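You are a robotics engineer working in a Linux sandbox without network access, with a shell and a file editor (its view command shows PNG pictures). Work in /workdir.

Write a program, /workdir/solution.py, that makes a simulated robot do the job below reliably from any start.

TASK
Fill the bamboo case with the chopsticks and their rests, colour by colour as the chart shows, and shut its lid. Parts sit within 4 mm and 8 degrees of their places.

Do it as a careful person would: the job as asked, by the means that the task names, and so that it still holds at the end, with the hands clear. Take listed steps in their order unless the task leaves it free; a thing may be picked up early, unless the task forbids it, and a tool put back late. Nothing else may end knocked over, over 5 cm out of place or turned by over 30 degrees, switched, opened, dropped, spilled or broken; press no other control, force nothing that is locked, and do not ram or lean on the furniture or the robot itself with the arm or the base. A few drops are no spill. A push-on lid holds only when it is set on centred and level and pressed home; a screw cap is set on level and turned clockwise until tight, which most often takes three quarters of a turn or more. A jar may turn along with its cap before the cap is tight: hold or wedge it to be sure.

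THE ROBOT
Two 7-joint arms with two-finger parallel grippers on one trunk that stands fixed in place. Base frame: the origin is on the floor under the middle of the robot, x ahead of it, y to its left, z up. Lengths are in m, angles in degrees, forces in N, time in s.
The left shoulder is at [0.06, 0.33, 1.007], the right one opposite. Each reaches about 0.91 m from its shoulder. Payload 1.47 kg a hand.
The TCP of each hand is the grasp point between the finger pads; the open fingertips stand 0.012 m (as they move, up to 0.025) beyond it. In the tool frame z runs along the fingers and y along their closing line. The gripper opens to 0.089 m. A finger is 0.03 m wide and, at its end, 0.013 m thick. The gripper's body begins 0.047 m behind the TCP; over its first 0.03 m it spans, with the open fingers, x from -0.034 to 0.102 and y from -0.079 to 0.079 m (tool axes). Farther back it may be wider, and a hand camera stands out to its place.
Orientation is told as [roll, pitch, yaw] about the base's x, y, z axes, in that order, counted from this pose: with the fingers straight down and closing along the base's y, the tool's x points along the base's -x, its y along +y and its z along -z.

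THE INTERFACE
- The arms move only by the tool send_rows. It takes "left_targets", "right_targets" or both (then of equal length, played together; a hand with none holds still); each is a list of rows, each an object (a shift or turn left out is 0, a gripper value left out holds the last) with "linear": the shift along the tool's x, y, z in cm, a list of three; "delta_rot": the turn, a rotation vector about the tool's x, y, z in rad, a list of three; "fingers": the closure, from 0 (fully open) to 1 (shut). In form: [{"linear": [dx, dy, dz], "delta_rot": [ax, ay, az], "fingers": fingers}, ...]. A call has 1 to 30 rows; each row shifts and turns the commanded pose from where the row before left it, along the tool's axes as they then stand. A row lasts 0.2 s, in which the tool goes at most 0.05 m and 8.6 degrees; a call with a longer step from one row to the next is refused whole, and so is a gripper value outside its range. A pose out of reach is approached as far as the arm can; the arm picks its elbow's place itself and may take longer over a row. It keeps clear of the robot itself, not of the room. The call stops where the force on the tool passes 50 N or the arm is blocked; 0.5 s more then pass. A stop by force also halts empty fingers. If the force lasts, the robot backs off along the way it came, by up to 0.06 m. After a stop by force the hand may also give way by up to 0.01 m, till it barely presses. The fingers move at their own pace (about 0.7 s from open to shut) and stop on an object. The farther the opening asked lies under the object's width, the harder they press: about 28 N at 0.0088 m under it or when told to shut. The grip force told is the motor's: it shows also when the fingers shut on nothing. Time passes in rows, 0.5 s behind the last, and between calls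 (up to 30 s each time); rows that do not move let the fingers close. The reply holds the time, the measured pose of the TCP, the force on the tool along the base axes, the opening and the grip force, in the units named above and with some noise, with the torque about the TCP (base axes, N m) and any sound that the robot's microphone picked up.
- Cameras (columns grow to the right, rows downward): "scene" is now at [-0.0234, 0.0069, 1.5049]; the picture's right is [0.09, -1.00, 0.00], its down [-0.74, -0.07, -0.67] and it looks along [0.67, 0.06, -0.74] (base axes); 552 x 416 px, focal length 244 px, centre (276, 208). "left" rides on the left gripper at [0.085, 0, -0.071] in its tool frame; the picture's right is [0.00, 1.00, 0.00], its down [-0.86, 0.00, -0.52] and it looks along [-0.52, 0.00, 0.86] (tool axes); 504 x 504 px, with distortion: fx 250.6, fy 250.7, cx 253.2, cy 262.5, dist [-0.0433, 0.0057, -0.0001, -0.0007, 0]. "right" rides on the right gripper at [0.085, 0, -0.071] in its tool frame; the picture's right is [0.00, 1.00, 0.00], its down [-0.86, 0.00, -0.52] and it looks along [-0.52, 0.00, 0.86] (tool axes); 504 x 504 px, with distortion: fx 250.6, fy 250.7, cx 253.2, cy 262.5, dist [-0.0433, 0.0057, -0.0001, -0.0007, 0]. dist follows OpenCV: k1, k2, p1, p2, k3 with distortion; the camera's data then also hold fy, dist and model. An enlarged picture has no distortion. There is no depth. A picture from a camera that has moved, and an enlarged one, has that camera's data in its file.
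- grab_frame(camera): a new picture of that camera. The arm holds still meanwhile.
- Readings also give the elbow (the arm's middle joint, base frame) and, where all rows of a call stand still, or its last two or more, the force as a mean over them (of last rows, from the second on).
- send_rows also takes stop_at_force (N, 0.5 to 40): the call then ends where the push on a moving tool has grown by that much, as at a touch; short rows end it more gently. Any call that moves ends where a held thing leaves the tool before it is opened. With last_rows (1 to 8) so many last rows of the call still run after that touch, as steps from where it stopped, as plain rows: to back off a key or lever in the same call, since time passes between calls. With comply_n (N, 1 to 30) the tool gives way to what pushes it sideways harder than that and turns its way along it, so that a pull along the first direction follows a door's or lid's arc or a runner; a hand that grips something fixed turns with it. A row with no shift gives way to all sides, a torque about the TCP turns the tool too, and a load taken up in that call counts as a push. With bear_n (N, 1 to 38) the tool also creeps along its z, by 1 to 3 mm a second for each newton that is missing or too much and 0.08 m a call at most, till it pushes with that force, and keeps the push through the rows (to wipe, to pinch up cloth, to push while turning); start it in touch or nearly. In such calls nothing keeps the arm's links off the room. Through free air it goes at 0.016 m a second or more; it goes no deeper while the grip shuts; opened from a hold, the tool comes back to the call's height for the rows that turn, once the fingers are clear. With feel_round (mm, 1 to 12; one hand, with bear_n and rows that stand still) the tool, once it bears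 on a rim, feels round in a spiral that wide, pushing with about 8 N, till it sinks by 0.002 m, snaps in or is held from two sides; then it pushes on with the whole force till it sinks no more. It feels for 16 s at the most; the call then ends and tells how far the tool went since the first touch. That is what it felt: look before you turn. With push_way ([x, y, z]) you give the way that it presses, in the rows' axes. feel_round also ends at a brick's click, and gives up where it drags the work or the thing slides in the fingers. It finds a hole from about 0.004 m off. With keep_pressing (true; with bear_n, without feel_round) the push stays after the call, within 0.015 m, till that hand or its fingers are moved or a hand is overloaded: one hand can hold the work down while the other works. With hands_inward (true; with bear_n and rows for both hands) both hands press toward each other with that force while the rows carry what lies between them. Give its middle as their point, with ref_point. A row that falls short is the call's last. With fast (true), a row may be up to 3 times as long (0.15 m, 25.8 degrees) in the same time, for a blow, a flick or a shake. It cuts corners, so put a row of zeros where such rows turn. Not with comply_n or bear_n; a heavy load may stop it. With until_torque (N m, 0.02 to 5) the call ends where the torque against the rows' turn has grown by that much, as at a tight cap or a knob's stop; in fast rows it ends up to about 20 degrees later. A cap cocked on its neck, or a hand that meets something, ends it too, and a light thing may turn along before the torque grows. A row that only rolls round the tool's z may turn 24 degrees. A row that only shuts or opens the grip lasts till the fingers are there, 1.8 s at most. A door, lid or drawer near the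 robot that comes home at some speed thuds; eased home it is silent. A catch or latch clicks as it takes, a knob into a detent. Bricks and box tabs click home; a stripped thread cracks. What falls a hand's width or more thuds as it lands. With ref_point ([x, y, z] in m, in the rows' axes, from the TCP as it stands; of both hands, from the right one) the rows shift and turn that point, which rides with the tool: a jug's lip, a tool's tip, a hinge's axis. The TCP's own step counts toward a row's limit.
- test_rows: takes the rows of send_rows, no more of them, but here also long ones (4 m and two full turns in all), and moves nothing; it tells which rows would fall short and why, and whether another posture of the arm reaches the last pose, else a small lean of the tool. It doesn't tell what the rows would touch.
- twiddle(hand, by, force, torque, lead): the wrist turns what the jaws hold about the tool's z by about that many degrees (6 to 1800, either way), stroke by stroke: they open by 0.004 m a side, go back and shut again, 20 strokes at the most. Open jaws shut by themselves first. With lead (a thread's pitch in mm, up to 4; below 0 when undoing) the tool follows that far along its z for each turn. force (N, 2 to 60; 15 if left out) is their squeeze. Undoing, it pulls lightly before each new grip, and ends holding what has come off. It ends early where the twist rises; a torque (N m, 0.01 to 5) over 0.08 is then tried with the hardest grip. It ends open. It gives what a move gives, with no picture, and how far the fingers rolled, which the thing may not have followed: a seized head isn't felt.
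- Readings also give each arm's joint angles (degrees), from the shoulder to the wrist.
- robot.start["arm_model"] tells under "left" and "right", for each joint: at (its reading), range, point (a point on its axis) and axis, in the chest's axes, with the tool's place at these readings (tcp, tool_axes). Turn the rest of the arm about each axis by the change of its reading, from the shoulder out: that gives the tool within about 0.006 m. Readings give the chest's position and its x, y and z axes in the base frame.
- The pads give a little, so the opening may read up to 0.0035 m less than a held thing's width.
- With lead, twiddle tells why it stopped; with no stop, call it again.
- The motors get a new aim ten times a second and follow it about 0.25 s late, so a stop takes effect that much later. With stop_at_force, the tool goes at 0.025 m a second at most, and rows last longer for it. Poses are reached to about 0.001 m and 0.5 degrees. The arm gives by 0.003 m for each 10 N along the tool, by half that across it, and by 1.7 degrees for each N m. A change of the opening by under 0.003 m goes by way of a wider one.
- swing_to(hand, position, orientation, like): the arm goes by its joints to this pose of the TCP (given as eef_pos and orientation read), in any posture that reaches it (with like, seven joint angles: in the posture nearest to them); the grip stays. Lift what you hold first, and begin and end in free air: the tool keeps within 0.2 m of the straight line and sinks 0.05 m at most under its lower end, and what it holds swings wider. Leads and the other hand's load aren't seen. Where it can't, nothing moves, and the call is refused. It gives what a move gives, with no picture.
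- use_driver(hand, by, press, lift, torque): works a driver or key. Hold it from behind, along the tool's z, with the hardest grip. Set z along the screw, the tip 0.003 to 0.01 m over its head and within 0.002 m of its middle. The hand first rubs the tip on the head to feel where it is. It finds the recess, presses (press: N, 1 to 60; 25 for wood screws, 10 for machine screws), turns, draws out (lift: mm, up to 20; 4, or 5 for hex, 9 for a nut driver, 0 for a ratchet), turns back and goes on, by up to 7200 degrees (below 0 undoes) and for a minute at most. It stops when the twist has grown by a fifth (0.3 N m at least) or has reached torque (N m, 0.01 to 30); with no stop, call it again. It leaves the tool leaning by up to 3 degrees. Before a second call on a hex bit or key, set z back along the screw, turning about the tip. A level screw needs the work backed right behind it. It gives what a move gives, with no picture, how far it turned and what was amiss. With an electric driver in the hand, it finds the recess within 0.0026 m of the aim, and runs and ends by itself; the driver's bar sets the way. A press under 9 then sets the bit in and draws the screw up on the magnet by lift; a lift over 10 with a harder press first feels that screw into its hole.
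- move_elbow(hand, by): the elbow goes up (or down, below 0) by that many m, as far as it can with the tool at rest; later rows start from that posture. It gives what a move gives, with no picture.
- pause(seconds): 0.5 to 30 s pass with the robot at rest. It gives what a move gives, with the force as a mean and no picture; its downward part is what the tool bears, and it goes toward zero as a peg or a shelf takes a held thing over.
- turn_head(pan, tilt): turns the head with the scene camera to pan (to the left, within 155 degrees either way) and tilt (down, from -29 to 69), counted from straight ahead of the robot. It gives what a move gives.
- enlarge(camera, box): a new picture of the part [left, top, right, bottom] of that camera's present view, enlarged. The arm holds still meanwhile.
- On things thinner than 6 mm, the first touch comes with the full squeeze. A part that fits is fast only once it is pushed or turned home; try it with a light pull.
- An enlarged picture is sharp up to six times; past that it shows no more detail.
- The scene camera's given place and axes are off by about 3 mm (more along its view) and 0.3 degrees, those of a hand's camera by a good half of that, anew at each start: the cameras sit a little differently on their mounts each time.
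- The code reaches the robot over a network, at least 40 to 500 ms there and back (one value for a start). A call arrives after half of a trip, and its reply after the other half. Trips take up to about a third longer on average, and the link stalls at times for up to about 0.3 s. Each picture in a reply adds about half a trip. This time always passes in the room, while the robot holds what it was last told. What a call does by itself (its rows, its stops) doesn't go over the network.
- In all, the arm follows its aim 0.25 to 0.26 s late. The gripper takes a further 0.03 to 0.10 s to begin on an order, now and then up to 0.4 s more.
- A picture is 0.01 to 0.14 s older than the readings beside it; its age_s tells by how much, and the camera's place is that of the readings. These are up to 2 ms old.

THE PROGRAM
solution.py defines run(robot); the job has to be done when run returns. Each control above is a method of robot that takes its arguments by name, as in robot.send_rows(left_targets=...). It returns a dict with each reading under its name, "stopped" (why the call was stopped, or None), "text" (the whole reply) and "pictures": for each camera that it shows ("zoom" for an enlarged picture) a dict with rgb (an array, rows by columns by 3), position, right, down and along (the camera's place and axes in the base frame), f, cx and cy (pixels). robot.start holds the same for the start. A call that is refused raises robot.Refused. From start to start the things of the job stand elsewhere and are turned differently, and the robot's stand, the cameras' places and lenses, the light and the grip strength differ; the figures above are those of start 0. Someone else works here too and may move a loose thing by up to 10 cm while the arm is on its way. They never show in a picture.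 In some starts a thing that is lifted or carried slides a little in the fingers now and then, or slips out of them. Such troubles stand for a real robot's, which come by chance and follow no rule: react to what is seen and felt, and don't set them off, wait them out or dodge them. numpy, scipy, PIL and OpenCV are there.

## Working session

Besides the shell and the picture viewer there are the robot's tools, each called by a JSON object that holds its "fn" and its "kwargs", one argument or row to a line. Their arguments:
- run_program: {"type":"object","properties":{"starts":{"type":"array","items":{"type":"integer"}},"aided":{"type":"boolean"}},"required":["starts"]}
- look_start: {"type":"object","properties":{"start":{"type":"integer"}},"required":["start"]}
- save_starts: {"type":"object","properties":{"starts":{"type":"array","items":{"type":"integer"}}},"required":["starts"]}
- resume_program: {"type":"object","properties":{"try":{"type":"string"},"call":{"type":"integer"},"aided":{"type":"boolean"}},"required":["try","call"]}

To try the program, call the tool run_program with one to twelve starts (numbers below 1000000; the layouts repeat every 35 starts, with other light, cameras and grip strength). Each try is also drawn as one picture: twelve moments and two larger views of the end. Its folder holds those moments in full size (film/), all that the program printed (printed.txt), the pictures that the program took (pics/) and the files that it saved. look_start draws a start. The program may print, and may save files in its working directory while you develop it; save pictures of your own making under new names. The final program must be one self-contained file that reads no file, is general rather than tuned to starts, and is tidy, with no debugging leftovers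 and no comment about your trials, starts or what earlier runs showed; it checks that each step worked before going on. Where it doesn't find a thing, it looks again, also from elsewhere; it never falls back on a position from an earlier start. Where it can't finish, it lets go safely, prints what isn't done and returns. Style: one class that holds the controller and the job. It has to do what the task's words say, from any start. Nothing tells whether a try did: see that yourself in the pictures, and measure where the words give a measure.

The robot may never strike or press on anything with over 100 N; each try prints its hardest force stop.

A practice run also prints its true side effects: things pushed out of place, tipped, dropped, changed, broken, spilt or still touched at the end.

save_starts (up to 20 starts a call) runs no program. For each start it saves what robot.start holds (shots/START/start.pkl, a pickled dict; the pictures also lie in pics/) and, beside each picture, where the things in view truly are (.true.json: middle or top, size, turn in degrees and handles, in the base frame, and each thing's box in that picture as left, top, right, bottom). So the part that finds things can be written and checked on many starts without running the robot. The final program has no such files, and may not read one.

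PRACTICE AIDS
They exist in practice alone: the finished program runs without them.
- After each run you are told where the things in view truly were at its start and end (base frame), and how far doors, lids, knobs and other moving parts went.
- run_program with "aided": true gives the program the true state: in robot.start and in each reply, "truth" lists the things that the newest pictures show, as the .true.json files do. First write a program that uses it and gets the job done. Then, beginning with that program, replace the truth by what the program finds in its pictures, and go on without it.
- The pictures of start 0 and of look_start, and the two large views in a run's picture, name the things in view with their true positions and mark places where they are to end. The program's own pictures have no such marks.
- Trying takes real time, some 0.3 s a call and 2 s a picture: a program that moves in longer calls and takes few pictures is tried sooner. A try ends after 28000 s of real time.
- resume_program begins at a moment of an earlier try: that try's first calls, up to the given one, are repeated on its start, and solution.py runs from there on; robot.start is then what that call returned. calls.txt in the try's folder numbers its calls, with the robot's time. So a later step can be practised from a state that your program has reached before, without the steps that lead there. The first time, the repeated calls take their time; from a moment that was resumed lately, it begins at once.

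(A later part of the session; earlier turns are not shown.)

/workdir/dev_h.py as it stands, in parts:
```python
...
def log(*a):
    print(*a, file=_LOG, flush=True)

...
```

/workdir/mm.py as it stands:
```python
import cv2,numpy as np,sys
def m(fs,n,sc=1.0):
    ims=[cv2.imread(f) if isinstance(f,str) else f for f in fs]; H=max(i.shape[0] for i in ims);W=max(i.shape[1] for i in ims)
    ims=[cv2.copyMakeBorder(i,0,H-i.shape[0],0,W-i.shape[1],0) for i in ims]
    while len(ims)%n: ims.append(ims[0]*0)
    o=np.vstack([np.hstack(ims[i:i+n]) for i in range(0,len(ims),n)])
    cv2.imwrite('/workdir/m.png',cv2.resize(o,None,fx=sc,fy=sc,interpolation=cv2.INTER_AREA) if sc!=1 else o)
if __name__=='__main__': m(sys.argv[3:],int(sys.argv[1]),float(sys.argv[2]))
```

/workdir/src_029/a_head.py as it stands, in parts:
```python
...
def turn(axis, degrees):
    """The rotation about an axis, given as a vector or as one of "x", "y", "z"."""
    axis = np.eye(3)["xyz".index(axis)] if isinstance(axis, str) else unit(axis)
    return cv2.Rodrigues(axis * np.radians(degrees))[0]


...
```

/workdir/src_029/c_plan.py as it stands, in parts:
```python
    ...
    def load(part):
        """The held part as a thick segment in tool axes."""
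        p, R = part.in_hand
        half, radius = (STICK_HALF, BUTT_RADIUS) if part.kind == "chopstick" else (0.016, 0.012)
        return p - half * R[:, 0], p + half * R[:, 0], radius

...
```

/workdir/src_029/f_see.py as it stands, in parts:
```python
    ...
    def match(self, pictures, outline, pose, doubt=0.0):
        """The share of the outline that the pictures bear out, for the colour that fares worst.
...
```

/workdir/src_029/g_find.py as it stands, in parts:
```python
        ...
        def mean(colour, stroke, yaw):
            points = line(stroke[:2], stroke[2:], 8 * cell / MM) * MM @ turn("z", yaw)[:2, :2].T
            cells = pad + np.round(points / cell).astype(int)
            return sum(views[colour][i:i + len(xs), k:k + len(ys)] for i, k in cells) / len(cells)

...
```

View /workdir/m.png

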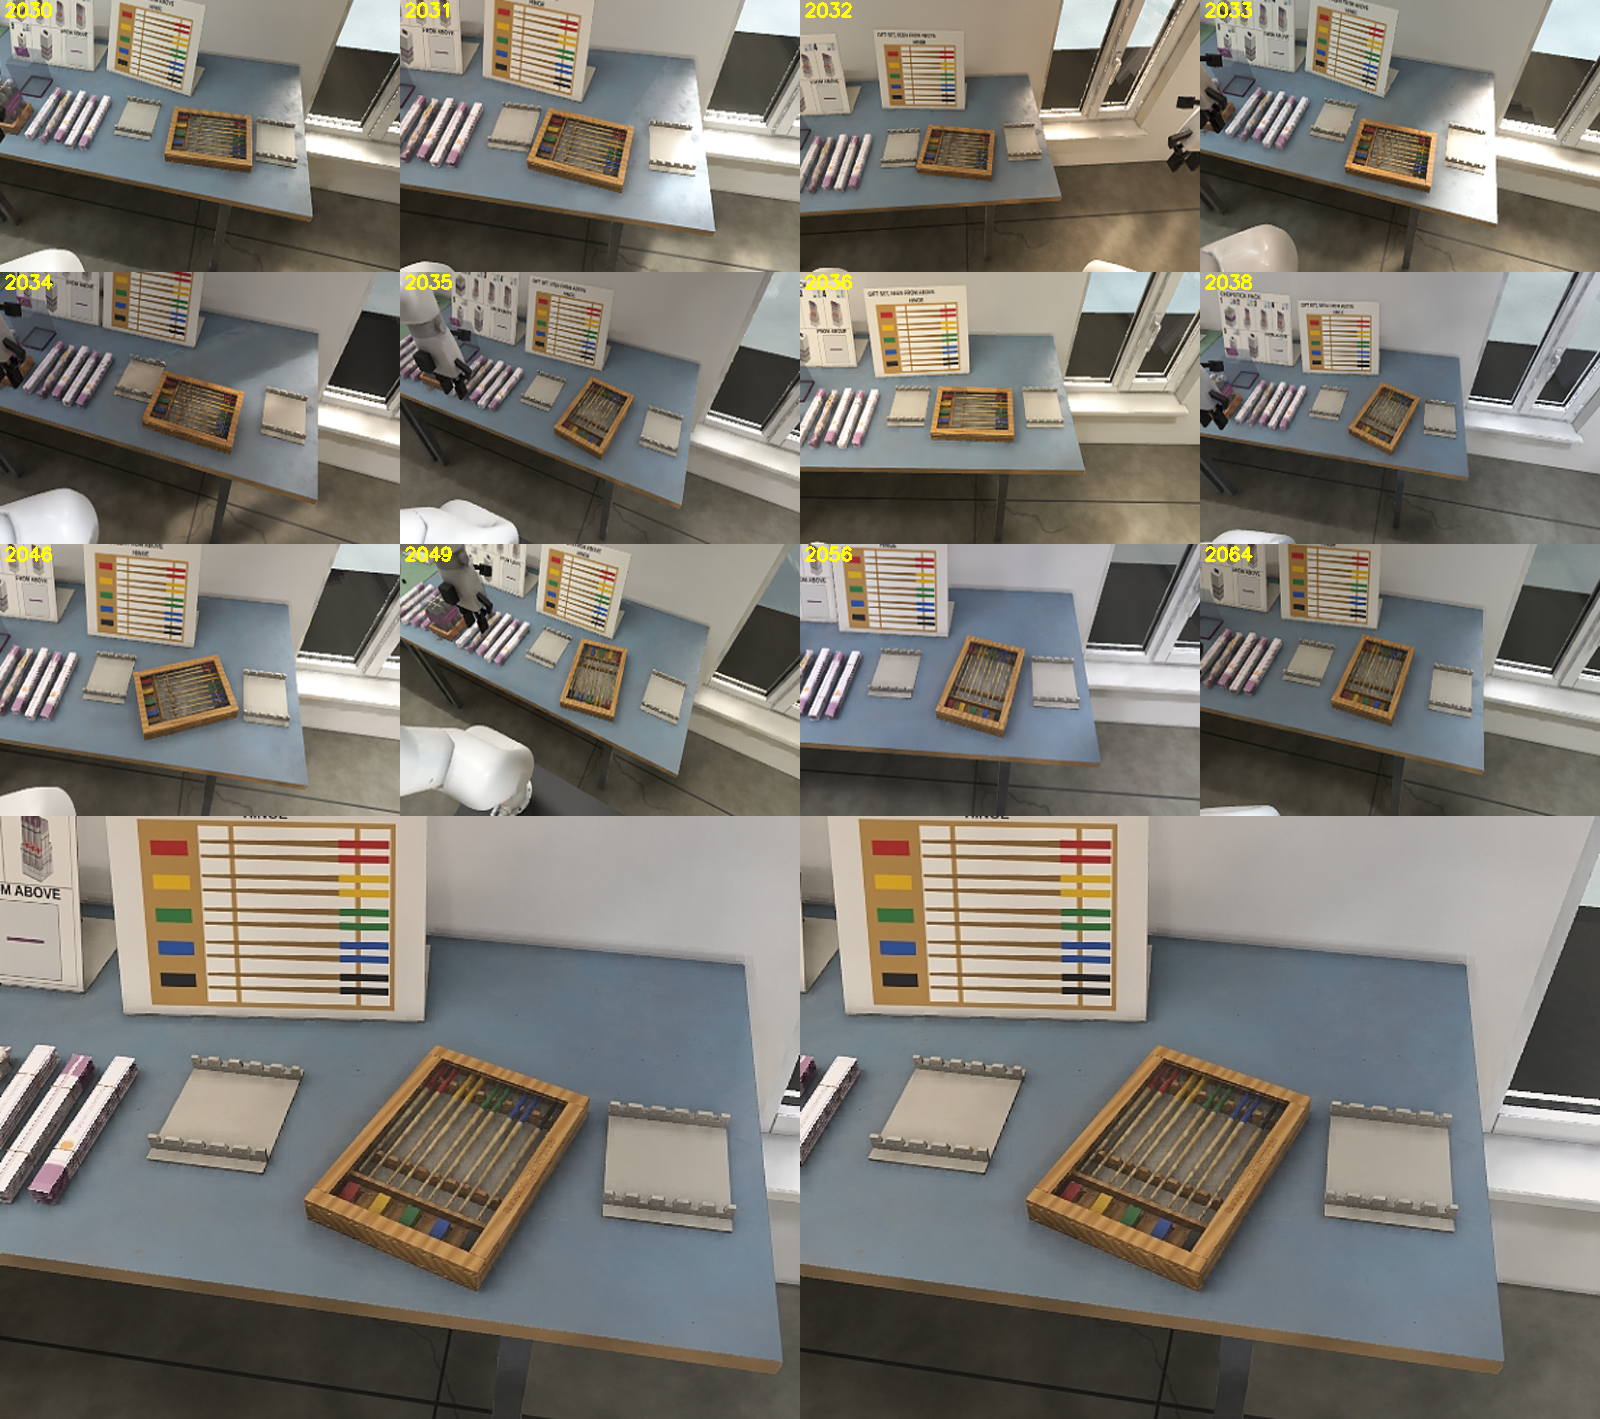

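```bash
cd /workdir && f() { grep -v "^      \|swung\|inspect\|known" runs/030_start$1/log.txt | cut -c1-175; }; f 2033 | awk '/^red chopstick 0.068/,/^green rest/' | grep -v "lifted\|    case" | head -60; echo; f 2056 | grep -B9 -A1 "z \[0.7[0-9]*, 0.7\(6[5-9]\|[7-9]\)" | grep -v lifted | head -70
```

```text
red chopstick 0.068 right cost 2.6 (0, 0.0) pitch 0 rolls 0 28 direct clock 224.4 499 droop 0.001
    examine red chopstick 1.00 1.00 0 [1.5 0.9 6.2] [ 0.   3.  -0.1] TRUE-est [ 0.7 -1.3  0.7] yaw -0.4 tilt 0 z [0.754, 0.761]
red chopstick 0.068 right cost 2.8 (0, 0.025) pitch 0 rolls 0 28 direct clock 245.6 522 droop 0.002
    examine red chopstick 1.00 1.00 0 [ 0.7 -0.1 -0.6] [ 0.   0.2 -0. ] TRUE-est [ 0.  -1.2  1.3] yaw -0.4 tilt 0 z [0.754, 0.761]
    creep [-0.3 -0.1  0.1] [0.4, 1.0, 1.2] False
    gripped 0.0068 of 0.0066 [-1.1, 1.4, -0.1]
    creep [0.1 0.  0.2] [-0.3, -0.4, 0.0] False
    lowered [ 0.9 -0.2  0.1] [-0.1, 0.0, -0.6] False
    examine red chopstick 0.87 0.74 0 [ 0.5 -0.1  1.3] [-0.   0.2  0.1] TRUE-est [ 0.2 -0.  -0.9] yaw -1.1 tilt 45 z [0.753, 0.763]
  SEATED
red rest 0.076 left cost 6.8 (0, 0.0) pitch 0 rolls 0 8 direct clock 298.1 580 droop -0.000
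    examine red rest 1.00 1.00 0 [ 1.2 -0.1  0.1] [ 0.  -0.  -0.7] TRUE-est [ 1.   0.5 -0.6] yaw -0.8 tilt 0 z [0.74, 0.757]
    creep [ 0.4 -0.7  0.8] [0.3, 0.7, -0.5] False
    gripped 0.0157 of 0.0160 [-0.4, 0.3, 0.1]
    creep [0.2 1.1 4.1] [-0.3, 0.1, -0.4] True
    creep [0.7 0.1 4.6] [-0.3, 0.3, 0.5] True
    creep [ 0.1  0.6 -0.3] [-1.3, 0.0, 0.2] False
    examine red rest 1.00 1.00 0 [ 1.9  1.6 -0.1] [-0.   0.   1.2] TRUE-est [-0.3 -1.1 -0.5] yaw -1.2 tilt 0 z [0.745, 0.762]
  SEATED
yellow chopstick 0.046 right cost 0.7 (0, 0.025) pitch 0 rolls 0 7 direct clock 357.5 650 droop -0.002
    examine yellow chopstick 0.98 1.00 0 [3.2 1.  3. ] [0.  4.  0.3] TRUE-est [-0.6 -1.2  2.4] yaw -0.6 tilt 0 z [0.754, 0.761]
    creep [-0.4 -0.   0.2] [0.0, -0.4, 0.8] False
    gripped 0.0069 of 0.0066 [0.6, 1.7, -0.2]
    creep [-1.1 -0.2 -0.3] [-0.3, -0.4, -0.2] False
    lowered [0.2 0.1 0.8] [0.1, -0.2, -0.1] False
    examine yellow chopstick 1.00 1.00 0 [0.4 0.4 0.3] [ 0.  -0.2 -0. ] TRUE-est [-0.7 -0.6  0.1] yaw -1.0 tilt 0 z [0.754, 0.761]
  SEATED
yellow chopstick 0.030 left cost 3.6 (180, 0.0) pitch 0 rolls 0 14 direct clock 410.4 710 droop 0.003
    examine yellow chopstick 0.95 0.93 0 [-0.8 -1.2 -0.1] [-0.   0.2 -0. ] TRUE-est [ 0.2  1.1 -0.3] yaw -0.6 tilt 0 z [0.754, 0.761]
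    creep [-0.1  0.1 -0.1] [0.3, 0.5, 0.2] False
    gripped 0.0063 of 0.0060 [0.4, 1.8, -1.0]
    creep [ 0.3 -0.2  0.3] [0.5, -0.3, -0.2] False
    lowered [ 0.7 -0.  -0.1] [-0.6, 1.2, -0.3] False
    examine yellow chopstick 1.00 1.00 0 [-0.   0.4 -1. ] [-0.   0.1 -0.1] TRUE-est [-0.5 -0.6  1.5] yaw -0.1 tilt 0 z [0.754, 0.761]
  SEATED
yellow rest 0.038 left cost 0.1 (0, 0.0) pitch 0 rolls 0 0 direct clock 464.1 768 droop 0.003
    examine yellow rest 1.00 1.00 0 [ 1.3 -1.1  0.5] [-0.  0.  0.] TRUE-est [-0.1 -0.   0.8] yaw -1.1 tilt 0 z [0.74, 0.757]
    creep [-0.3  0.2 -0.5] [1.0, -0.1, 0.0] False
    gripped 0.0000 of 0.0160 [0.5, 0.1, -0.2]
yellow rest 0.038 left cost 0.0 (180, 0.0) pitch 0 rolls 0 0 direct clock 483.6 786 droop 0.002
    examine yellow rest 0.00 0.00 0 [0. 0. 0.] [0. 0. 0.] TRUE-est [-72.3  10.8   0.8] yaw -1.1 tilt 0 z [0.74, 0.757]
yellow rest 0.038 left cost 1.5 (0, 0.0) pitch 0 rolls 0 0 direct clock 496.2 800 droop 0.002
    examine yellow rest 0.15 0.47 0 [7.7 1.5 0.4] [-0.   0.   2.1] TRUE-est [-20.5   1.   -0.2] yaw -1.8 tilt 0 z [0.74, 0.757]
yellow rest 0.038 left cost 1.5 (180, 0.0) pitch 0 rolls 0 0 direct clock 510.6 815 droop -0.000
    examine yellow rest 1.00 1.00 0 [ 0.  -0.1 -0. ] [ 0. -0.  0.] TRUE-est [-0.3 -0.6 -0.2] yaw -0.3 tilt 0 z [0.74, 0.757]
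    creep [ 0.7  0.2 -0.3] [0.0, 0.8, -0.1] False
    gripped 0.0162 of 0.0160 [0.2, -0.4, 0.4]
    creep [ 0.3  0.1 -0.2] [-0.6, 0.6, -0.6] False
    examine yellow rest 1.00 1.00 0 [-0.8  0.8 -0.7] [-0.   0.   0.6] TRUE-est [-0.1 -0.8  0.2] yaw -0.3 tilt 0 z [0.745, 0.762]
  SEATED
green chopstick 0.008 right cost 0.6 (0, 0.025) pitch 0 rolls 0 0 direct clock 553.5 859 droop 0.000
    examine green chopstick 0.97 0.93 0 [ 2.8 -0.7 14.1] [-0.   8.   0.6] TRUE-est [ 1.  -1.1 -1.2] yaw -0.2 tilt 0 z [0.754, 0.761]
green chopstick 0.008 right cost 0.6 (0, 0.0) pitch 0 rolls 0 7 direct clock 569.0 873 droop -0.000
    examine green chopstick 0.96 0.97 0 [ 0.4  0.  -0.5] [0.  0.1 0. ] TRUE-est [ 0.6 -1.2 -0.7] yaw -0.2 tilt 0 z [0.754, 0.761]
    creep [-0.4  0.3 -1. ] [-0.1, -0.2, 0.3] False
    gripped 0.0060 of 0.0060 [0.6, -0.5, -0.7]
    creep [ 0.4 -0.7  0.4] [-0.4, -0.1, -0.1] False
    lowered [ 0.2 -0.2  1.5] [-2.7, 0.1, 2.5] False
    examine green chopstick 0.87 0.81 0 [2.  1.1 0.3] [-0.   0.6  0.4] TRUE-est [-1.4 -1.5  0.2] yaw -0.2 tilt 0 z [0.754, 0.761]
  SEATED

red chopstick 0.084 right cost 3.7 (0, -0.025) pitch 0 rolls 0 28 direct clock 93.1 273 droop 0.005
    examine red chopstick 1.00 1.00 0 [-0.7  0.1 -3. ] [ 0.  -0.5  0.1] TRUE-est [-1.3  0.2  0. ] yaw -0.2 tilt 0 z [0.754, 0.761]
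    creep [-0.2  0.3 -0. ] [0.0, -0.2, 1.0] False
    gripped 0.0055 of 0.0054 [0.2, -0.1, 1.0]
    case [0.3 0.  0. ] 0.01 1.00
    creep [-0.1 -0.   0.1] [0.9, -0.5, 1.1] False
    lowered [1.4 0.3 2.5] [-1.7, -2.7, 3.7] False
    case [ 0.2 -0.2  0. ] 0.05 0.98
    examine red chopstick 0.90 0.31 0 [-3.5 -1.3  3.8] [0.  2.2 0.7] TRUE-est [ 2.5  0.  -0.2] yaw -0.2 tilt 45 z [0.752, 0.77]
red chopstick 0.084 left cost 4.0 (180, -0.025) pitch 0 rolls 10 14 direct clock 164.6 352 droop 0.004
    case [0.3 0.1 0. ] 0.07 0.92
    examine red chopstick 1.00 1.00 0 [1.1 0.1 0.5] [0. 0. 0.] TRUE-est [ 1.5 -0.  -0.8] yaw -0.2 tilt 45 z [0.752, 0.77]
    creep [-0.  -0.7  0.7] [0.3, 0.6, -0.1] False
--
green chopstick 0.008 right cost 1.5 (0, 0.0) pitch 10 rolls 0 7 direct clock 413.5 680 droop 0.001
    examine green chopstick 0.97 0.97 0 [-0.9  0.3 -3.4] [ 0.  -0.7  0.1] TRUE-est [-1.2  0.3 -0.2] yaw -0.2 tilt 0 z [0.754, 0.761]
    creep [ 0.6  0.2 -0.4] [-0.4, 0.1, 0.0] False
    gripped 0.0062 of 0.0060 [-0.2, 0.1, -0.1]
    case [-0.5 -0.4  0. ] 0.06 1.00
    creep [ 0.6 -0.4  0.5] [0.3, 0.7, -0.1] False
    lowered [0.8 0.3 1.9] [0.6, 0.4, 3.6] False
    case [-0.1 -0.4 -0. ] 0.03 0.98
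    examine green chopstick 0.90 0.88 0 [-3.4 -0.3  2.8] [0.  2.1 0.2] TRUE-est [1.8 0.4 0.7] yaw -0.2 tilt 6 z [0.753, 0.769]
green chopstick 0.008 left cost 1.9 (180, -0.025) pitch 0 rolls 0 0 direct clock 453.2 729 droop 0.009
    case [ 1.  -0.2  0. ] 0.04 0.96
    examine green chopstick 1.00 1.00 0 [ 1.8  0.2 -0.2] [ 0.   0.5 -0. ] TRUE-est [0.  0.2 0.9] yaw -0.1 tilt 6 z [0.753, 0.769]
    creep [ 0.3 -0.2 -0.1] [0.2, -0.5, 0.5] False
--
blue chopstick -0.046 right cost 4.1 (180, 0.0) pitch 0 rolls 10 21 direct clock 599.4 909 droop 0.000
    examine blue chopstick 1.00 1.00 0 [-0.9  0.2 -2.9] [ 0.  -0.4  0.1] TRUE-est [-1.5 -0.1  0.4] yaw -0.2 tilt 0 z [0.754, 0.761]
    creep [ 0.3 -0.  -0.3] [0.4, -0.1, 0.2] False
    gripped 0.0062 of 0.0060 [-0.6, -0.6, 0.2]
    case [-0.3 -0.4  0. ] 0.02 1.00
    creep [-0.   0.5 -0.5] [0.6, 0.0, -0.1] False
    lowered [ 0.5 -0.4 -0.3] [-0.4, -0.6, 0.6] False
    case [-0.4  0.  -0. ] 0.04 0.96
    examine blue chopstick 1.00 1.00 0 [-2.7  0.7  4.3] [0.  2.4 0.5] TRUE-est [ 1.3 -0.2 -0.7] yaw -0.4 tilt 9 z [0.753, 0.769]
blue chopstick -0.046 right cost 4.7 (180, -0.025) pitch 0 rolls 20 21 direct clock 647.9 953 droop 0.001
    case [0.1 0.4 0. ] 0.00 0.92
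    examine blue chopstick 1.00 1.00 0 [0.2 0.3 0.4] [ 0.   0.1 -0. ] TRUE-est [ 1.2 -0.5 -1.1] yaw -0.3 tilt 9 z [0.753, 0.769]
    creep [-0.   0.7 -0.2] [-0.4, -0.4, 0.0] False
```

```bash
cd /workdir && f() { grep -v "^      guess\|swung\|inspect" runs/030_start$1/log.txt | cut -c1-175; }; f 2038 | awk '/^green chopstick 0.008/,/^blue chop/' | grep -v "lifted" | head -90
```

```text
green chopstick 0.008 right cost 3.3 (0, 0.0) pitch 0 rolls -10 21 STOPOVER clock 498.1 745 droop 0.003
      #52
      #53
    examine green chopstick 0.98 1.00 0 [-0.1  0.2 -0. ] [ 0. -0.  0.] TRUE-est [-1.4 -0.6 -0.1] yaw -0.0 tilt 0 z [0.754, 0.761]
    creep [ 0.5 -0.2  0.6] [0.0, -0.3, -0.5] False
    gripped 0.0065 of 0.0060 [-0.5, -0.6, -0.5]
      #54
    case [-0.2 -0.2 -0. ] 0.06 0.97
    creep [ 0.  -0.4 -0.1] [-0.5, -0.5, 0.5] False
    lowered [0.7 0.4 1.8] [-0.9, 0.0, 3.1] False
      #55
      #56
    case [-0.3  0.   0. ] 0.04 0.99
    examine green chopstick 1.00 1.00 0 [-2.6 -0.5  3.2] [-0.   2.   0.6] TRUE-est [1.  0.7 0.4] yaw -0.3 tilt 17 z [0.752, 0.769]
green chopstick 0.008 left cost 0.9 (180, 0.0) pitch 10 rolls 0 0 direct clock 545.3 801 droop 0.004
      #57
      #58
    case [ 0.6 -0.1 -0. ] 0.06 0.96
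    examine green chopstick 1.00 1.00 0 [ 0.5 -0.   1.1] [0.  0.3 0. ] TRUE-est [ 0.6  0.7 -0.7] yaw -0.3 tilt 17 z [0.752, 0.769]
    creep [-0.5 -1.1  1. ] [-0.2, 0.0, -0.1] False
    gripped 0.0061 of 0.0060 [0.8, 0.7, 0.3]
      #59
    case [ 0.  -0.1  0. ] 0.01 1.00
    creep [0.5 0.7 0.8] [-0.2, -0.6, -1.1] False
    lowered [ 0.7 -0.3  0.5] [-0.1, 2.8, 1.4] False
      #60
      #61
    case [ 0.2  0.1 -0. ] 0.06 0.98
    examine green chopstick 1.00 1.00 0 [ 0.3 -0.7 -1. ] [ 0.  -0.1  0.1] TRUE-est [0.1 0.2 1.5] yaw 0.2 tilt 0 z [0.754, 0.761]
  SEATED
green chopstick -0.008 left cost 3.4 (180, -0.025) pitch 0 rolls 0 28 direct clock 589.3 844 droop 0.002
      #62
      #63
    examine green chopstick 0.92 0.91 0 [ 0.4 -0.3  0. ] [-0.  -0.3  0. ] TRUE-est [ 0.6  0.4 -0.3] yaw -0.0 tilt 0 z [0.754, 0.761]
    creep [-0.1 -0.  -1.4] [0.0, -0.4, 0.1] False
    gripped 0.0055 of 0.0054 [0.3, -0.7, 0.8]
      #64
    case [-0. -0.  0.] 0.04 1.00
    creep [-0.1  0.1 -0.8] [-0.4, 0.4, 0.5] False
    lowered [ 0.8  0.1 -0. ] [-0.3, -0.4, 0.1] False
      #65
      #66
    case [ 0.2 -0.  -0. ] 0.12 0.98
    examine green chopstick 1.00 1.00 0 [-0.4 -0.4  1.2] [ 0.   0.4 -0.2] TRUE-est [ 0.8  1.2 -0.7] yaw -0.5 tilt 45 z [0.753, 0.763]
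  SEATED
green rest 0.000 right cost 2.7 (180, 0.0) pitch -20 rolls 0 -4 direct clock 638.5 889 droop 0.002
      #67
      #68
    examine green rest 0.93 0.91 0 [ 0.3 -1.3 -0.2] [ 0.  -0.   0.9] TRUE-est [ 1.2 -0.2 -0.3] yaw -0.2 tilt 0 z [0.74, 0.757]
    creep [-0.8  1.5  0.5] [0.0, -0.3, 0.1] False
    gripped 0.0161 of 0.0160 [0.2, -0.4, 0.2]
      #69
      #70
      #71
  CLOSER
    ROLL green 0 tilt 0 [1.59 1.17 1.07 1.1 ] [-0.7  0.7] False TRUE-est [-1.5  0.4 -0.7] yaw -0.7 tilt 0 z [0.74, 0.757]
green rest 0.000 right cost 2.7 (0, 0.0) pitch 20 rolls 0 4 direct clock 684.8 921 droop -0.001
      #72
      #73
    examine green rest 0.97 0.94 0 [-0.6  0.5  0. ] [-0.   0.  -0.8] TRUE-est [-0.9 -0.1 -0.8] yaw 0.1 tilt 0 z [0.74, 0.757]
    creep [-0.7  0.5  0.7] [-0.8, -1.5, 0.2] False
    gripped 0.0000 of 0.0160 [0.2, 0.3, -0.7]
      #74
      #75
      #76
  CLOSER
  MIRAGE green rest [ 0.61752069 -0.15575497  0.74876412]
  SEARCH [('green', 'rest')] [ 0.6356 -0.1321  0.8238]
      #77
      #78
  known green rest [ 0.586 -0.087  0.748] 0 TRUE-est [-0.7  1.4  0.2] yaw -1.7 tilt 0 z [0.74, 0.757]
      #79
      #80
      #81
  CLOSER
    ROLL green 0 tilt 0 [1.4  1.15 1.08 1.19] [ 0.7  -0.71] False TRUE-est [-1.2  1.1 -0.6] yaw 0.0 tilt 0 z [0.74, 0.757]
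green rest 0.000 left cost 0.0 (0, 0.0) pitch 0 rolls 0 0 direct clock 753.2 988 droop 0.011
      #82
      #83
    examine green rest 0.93 0.85 0 [-0.8  0.4 -0.2] [-0.   0.  -0.3] TRUE-est [-0.5  0.7 -0.4] yaw 0.3 tilt 0 z [0.74, 0.757]
    creep [0.7 0.6 0.1] [0.3, -0.3, 0.4] False
    gripped 0.0162 of 0.0160 [-1.2, -0.7, 0.7]
      #84
    case [-0.1  0.1  0. ] 0.01 0.99
    creep [-0.6  0.1 -0. ] [0.2, -0.2, 0.2] False
      #85
      #86
    case [-0.   0.1 -0. ] 0.02 0.97
    examine green rest 1.00 1.00 0 [-0.1  0.7 -0.1] [-0.   0.   0.4] TRUE-est [-0.5 -0.5 -0.4] yaw 0.4 tilt 0 z [0.745, 0.762]
  SEATED
```

```bash
cd /workdir && grep -h "known.*chopstick" runs/030_start*/log.txt | awk '{print}' | grep -v " 0.75[6-9]\]\| 0.76 \]" | cut -c1-150 | head -30; cat > t_u.py <<'EOF'
from replay import *
import collections
res=collections.defaultdict(list)
for d in sorted(glob.glob('runs/030_*')+glob.glob('runs/02[2-6]_*')):
    run=d.split('/')[1]
    if not glob.glob(d+'/dump.pkl'): continue
    D=[];f=open(d+'/dump.pkl','rb')
    while True:
        try: D.append(pickle.load(f))
        except EOFError: break
    L=[l.rstrip() for l in open(d+'/log.txt')]; low=False
    for l in L:
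        m=re.match(r'      #(\d+)',l)
        if m: n=int(m.group(1))
        if re.match(r'(red|yellow|green|blue|black) ',l): cur=l.split(); low=False
        if l.startswith('    lowered'): low=True
        if l.startswith('    examine') and low and 'TRUE' in l:
            low=False; T=D[n]['things']; c=[t for t in T if t['name']=='bamboo case']
            if not c: continue
            R=turn('z',c[0]['yaw']); S=[((np.array(t['centre'])-c[0]['centre'])@R*1000,t['foot_top_z'][1]) for t in T if t['name']==cur[0]+' chopstick']
            s,top=min(S,key=lambda s:abs(s[0][1]-1000*float(cur[2]))+abs(s[0][0]-33))
            if abs(s[0]-33)<8: res[top>0.7645].append(s[0]-32.8)
for k,v in res.items(): print(k,len(v),np.mean(v),np.std(v),np.histogram(v,np.arange(-4,4.1,1))[0])
EOF
python t_u.py
```

```text
  known red chopstick [ 0.702 -0.135  0.751] 0 TRUE-est [ 2.3 -0.4  6.9] yaw -0.5 tilt 0 z [0.754, 0.761]
  known yellow chopstick [ 0.702 -0.191  0.752] 0 TRUE-est [ 2.7 -0.3  5.5] yaw -0.2 tilt 0 z [0.754, 0.761]
  known green chopstick [ 0.702 -0.165  0.745] 0 TRUE-est [ 3.6 -1.8 12.8] yaw 0.4 tilt 0 z [0.754, 0.761]
  known red chopstick [ 0.698 -0.185  0.761] 0 TRUE-est [-2.   0.3 -3. ] yaw -0.1 tilt 0 z [0.754, 0.761]
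  known yellow chopstick [ 0.699 -0.24   0.762] 0 TRUE-est [-1.3  0.9 -3.9] yaw -0.5 tilt 0 z [0.754, 0.761]
  known green chopstick [ 0.698 -0.212  0.762] 0 TRUE-est [-2.1  0.6 -3.7] yaw -0.1 tilt 0 z [0.754, 0.761]
False 439 0.7562336208155569 0.9121459831068215 [  0   0  16  78 139 173  33   0]
True 23 0.5246706090885247 1.6793560532503433 [1 2 2 1 8 7 1 1]
```

```bash
cd /workdir && ls && wc -l src/*.py && grep -n "slope" src/*.py | head -50
```

```text
dev_a.py
dev_b.py
dev_c.py
dev_d.py
dev_e.py
dev_f.py
dev_g.py
dev_h.py
dev_head.py
drop_m.py
drops.py
ed.py
ends.py
ev.py
fin.py
fit28.pkl
lib0.py
m.png
m2.png
meas.py
meas2.py
meas3.py
meas4.py
mk.sh
mm.py
mont.py
o1.txt
o2.txt
off_lid.py
offline.py
pics
pm.py
rect.py
replay.py
runs
shots
sm.py
sol_027.py
sol_before_tidy.py
solution.py
src
src_017
src_019
src_022
src_023
src_025
src_027
src_029
src_pre_e3
st.py
start0
t1.py
t10.py
t11.py
t12.py
t13.py
t14.py
t15.py
t16.py
t17.py
t18.py
t2.py
t3.py
t4.py
t5.py
t6.py
t7.py
t8.py
t9.py
t_b.py
t_b2.py
t_b3.py
t_b4.py
t_bay.py
t_blk.py
t_cal.py
t_case.py
t_chart.py
t_clr.py
t_col.py
t_col2.py
t_div.py
t_drop.py
t_ex.py
t_gap.py
t_hov.py
t_lev.py
t_lid.py
t_p.py
t_part.py
t_plan.py
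t_rec.py
t_reg.py
t_res.py
t_s2.py
t_settle.py
t_slope.py
t_spot.py
t_sv.py
t_u.py
t_up.py
t_y.py
tab.py
tr.py
trail.py
wrap.py
   136 src/a_head.py
   406 src/b_motion.py
   217 src/c_plan.py
   206 src/d_act.py
   102 src/e_lid.py
   260 src/f_see.py
   278 src/g_find.py
   340 src/h_job.py
  1945 total
src/b_motion.py:106:            slope = np.arctan2(rise, span - x) + FOREARM_KINK
src/b_motion.py:107:            forearm = np.cos(slope) * along - np.sin(slope) * above
src/e_lid.py:85:        slope = angle_between(pose[1], level_axes(pose[1][:, 0]))
src/e_lid.py:86:        return self.match(scene, self.lid_outline, pose) > 0.65 and slope < LID_SHUT
src/g_find.py:134:            sloped = self.fit(pictures, outline, pose, (0.01, 0.01, 0.005, 0, 0.05, 0.1), (0.007,) + FINE)
src/g_find.py:135:            gain = self.match(pictures, outline, sloped) - self.match(pictures, outline, pose)
src/g_find.py:136:            pose = sloped if abs(sloped[1][2, 0]) > 0.05 and gain > 0.03 else pose
src/g_find.py:179:        def lifted(height, slope=0):
src/g_find.py:180:            return eye + (p - eye) * (height - eye[2]) / (p[2] - eye[2]), R @ turn("y", slope)
src/g_find.py:185:            stances += [lifted(self.table + STICK_Z - BUTT_RADIUS, slope) for slope in (-5, 5)]
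src/g_find.py:186:            stances += [lifted(self.table + RIM, slope) for slope in (-12, 12) if part.shaken]
```

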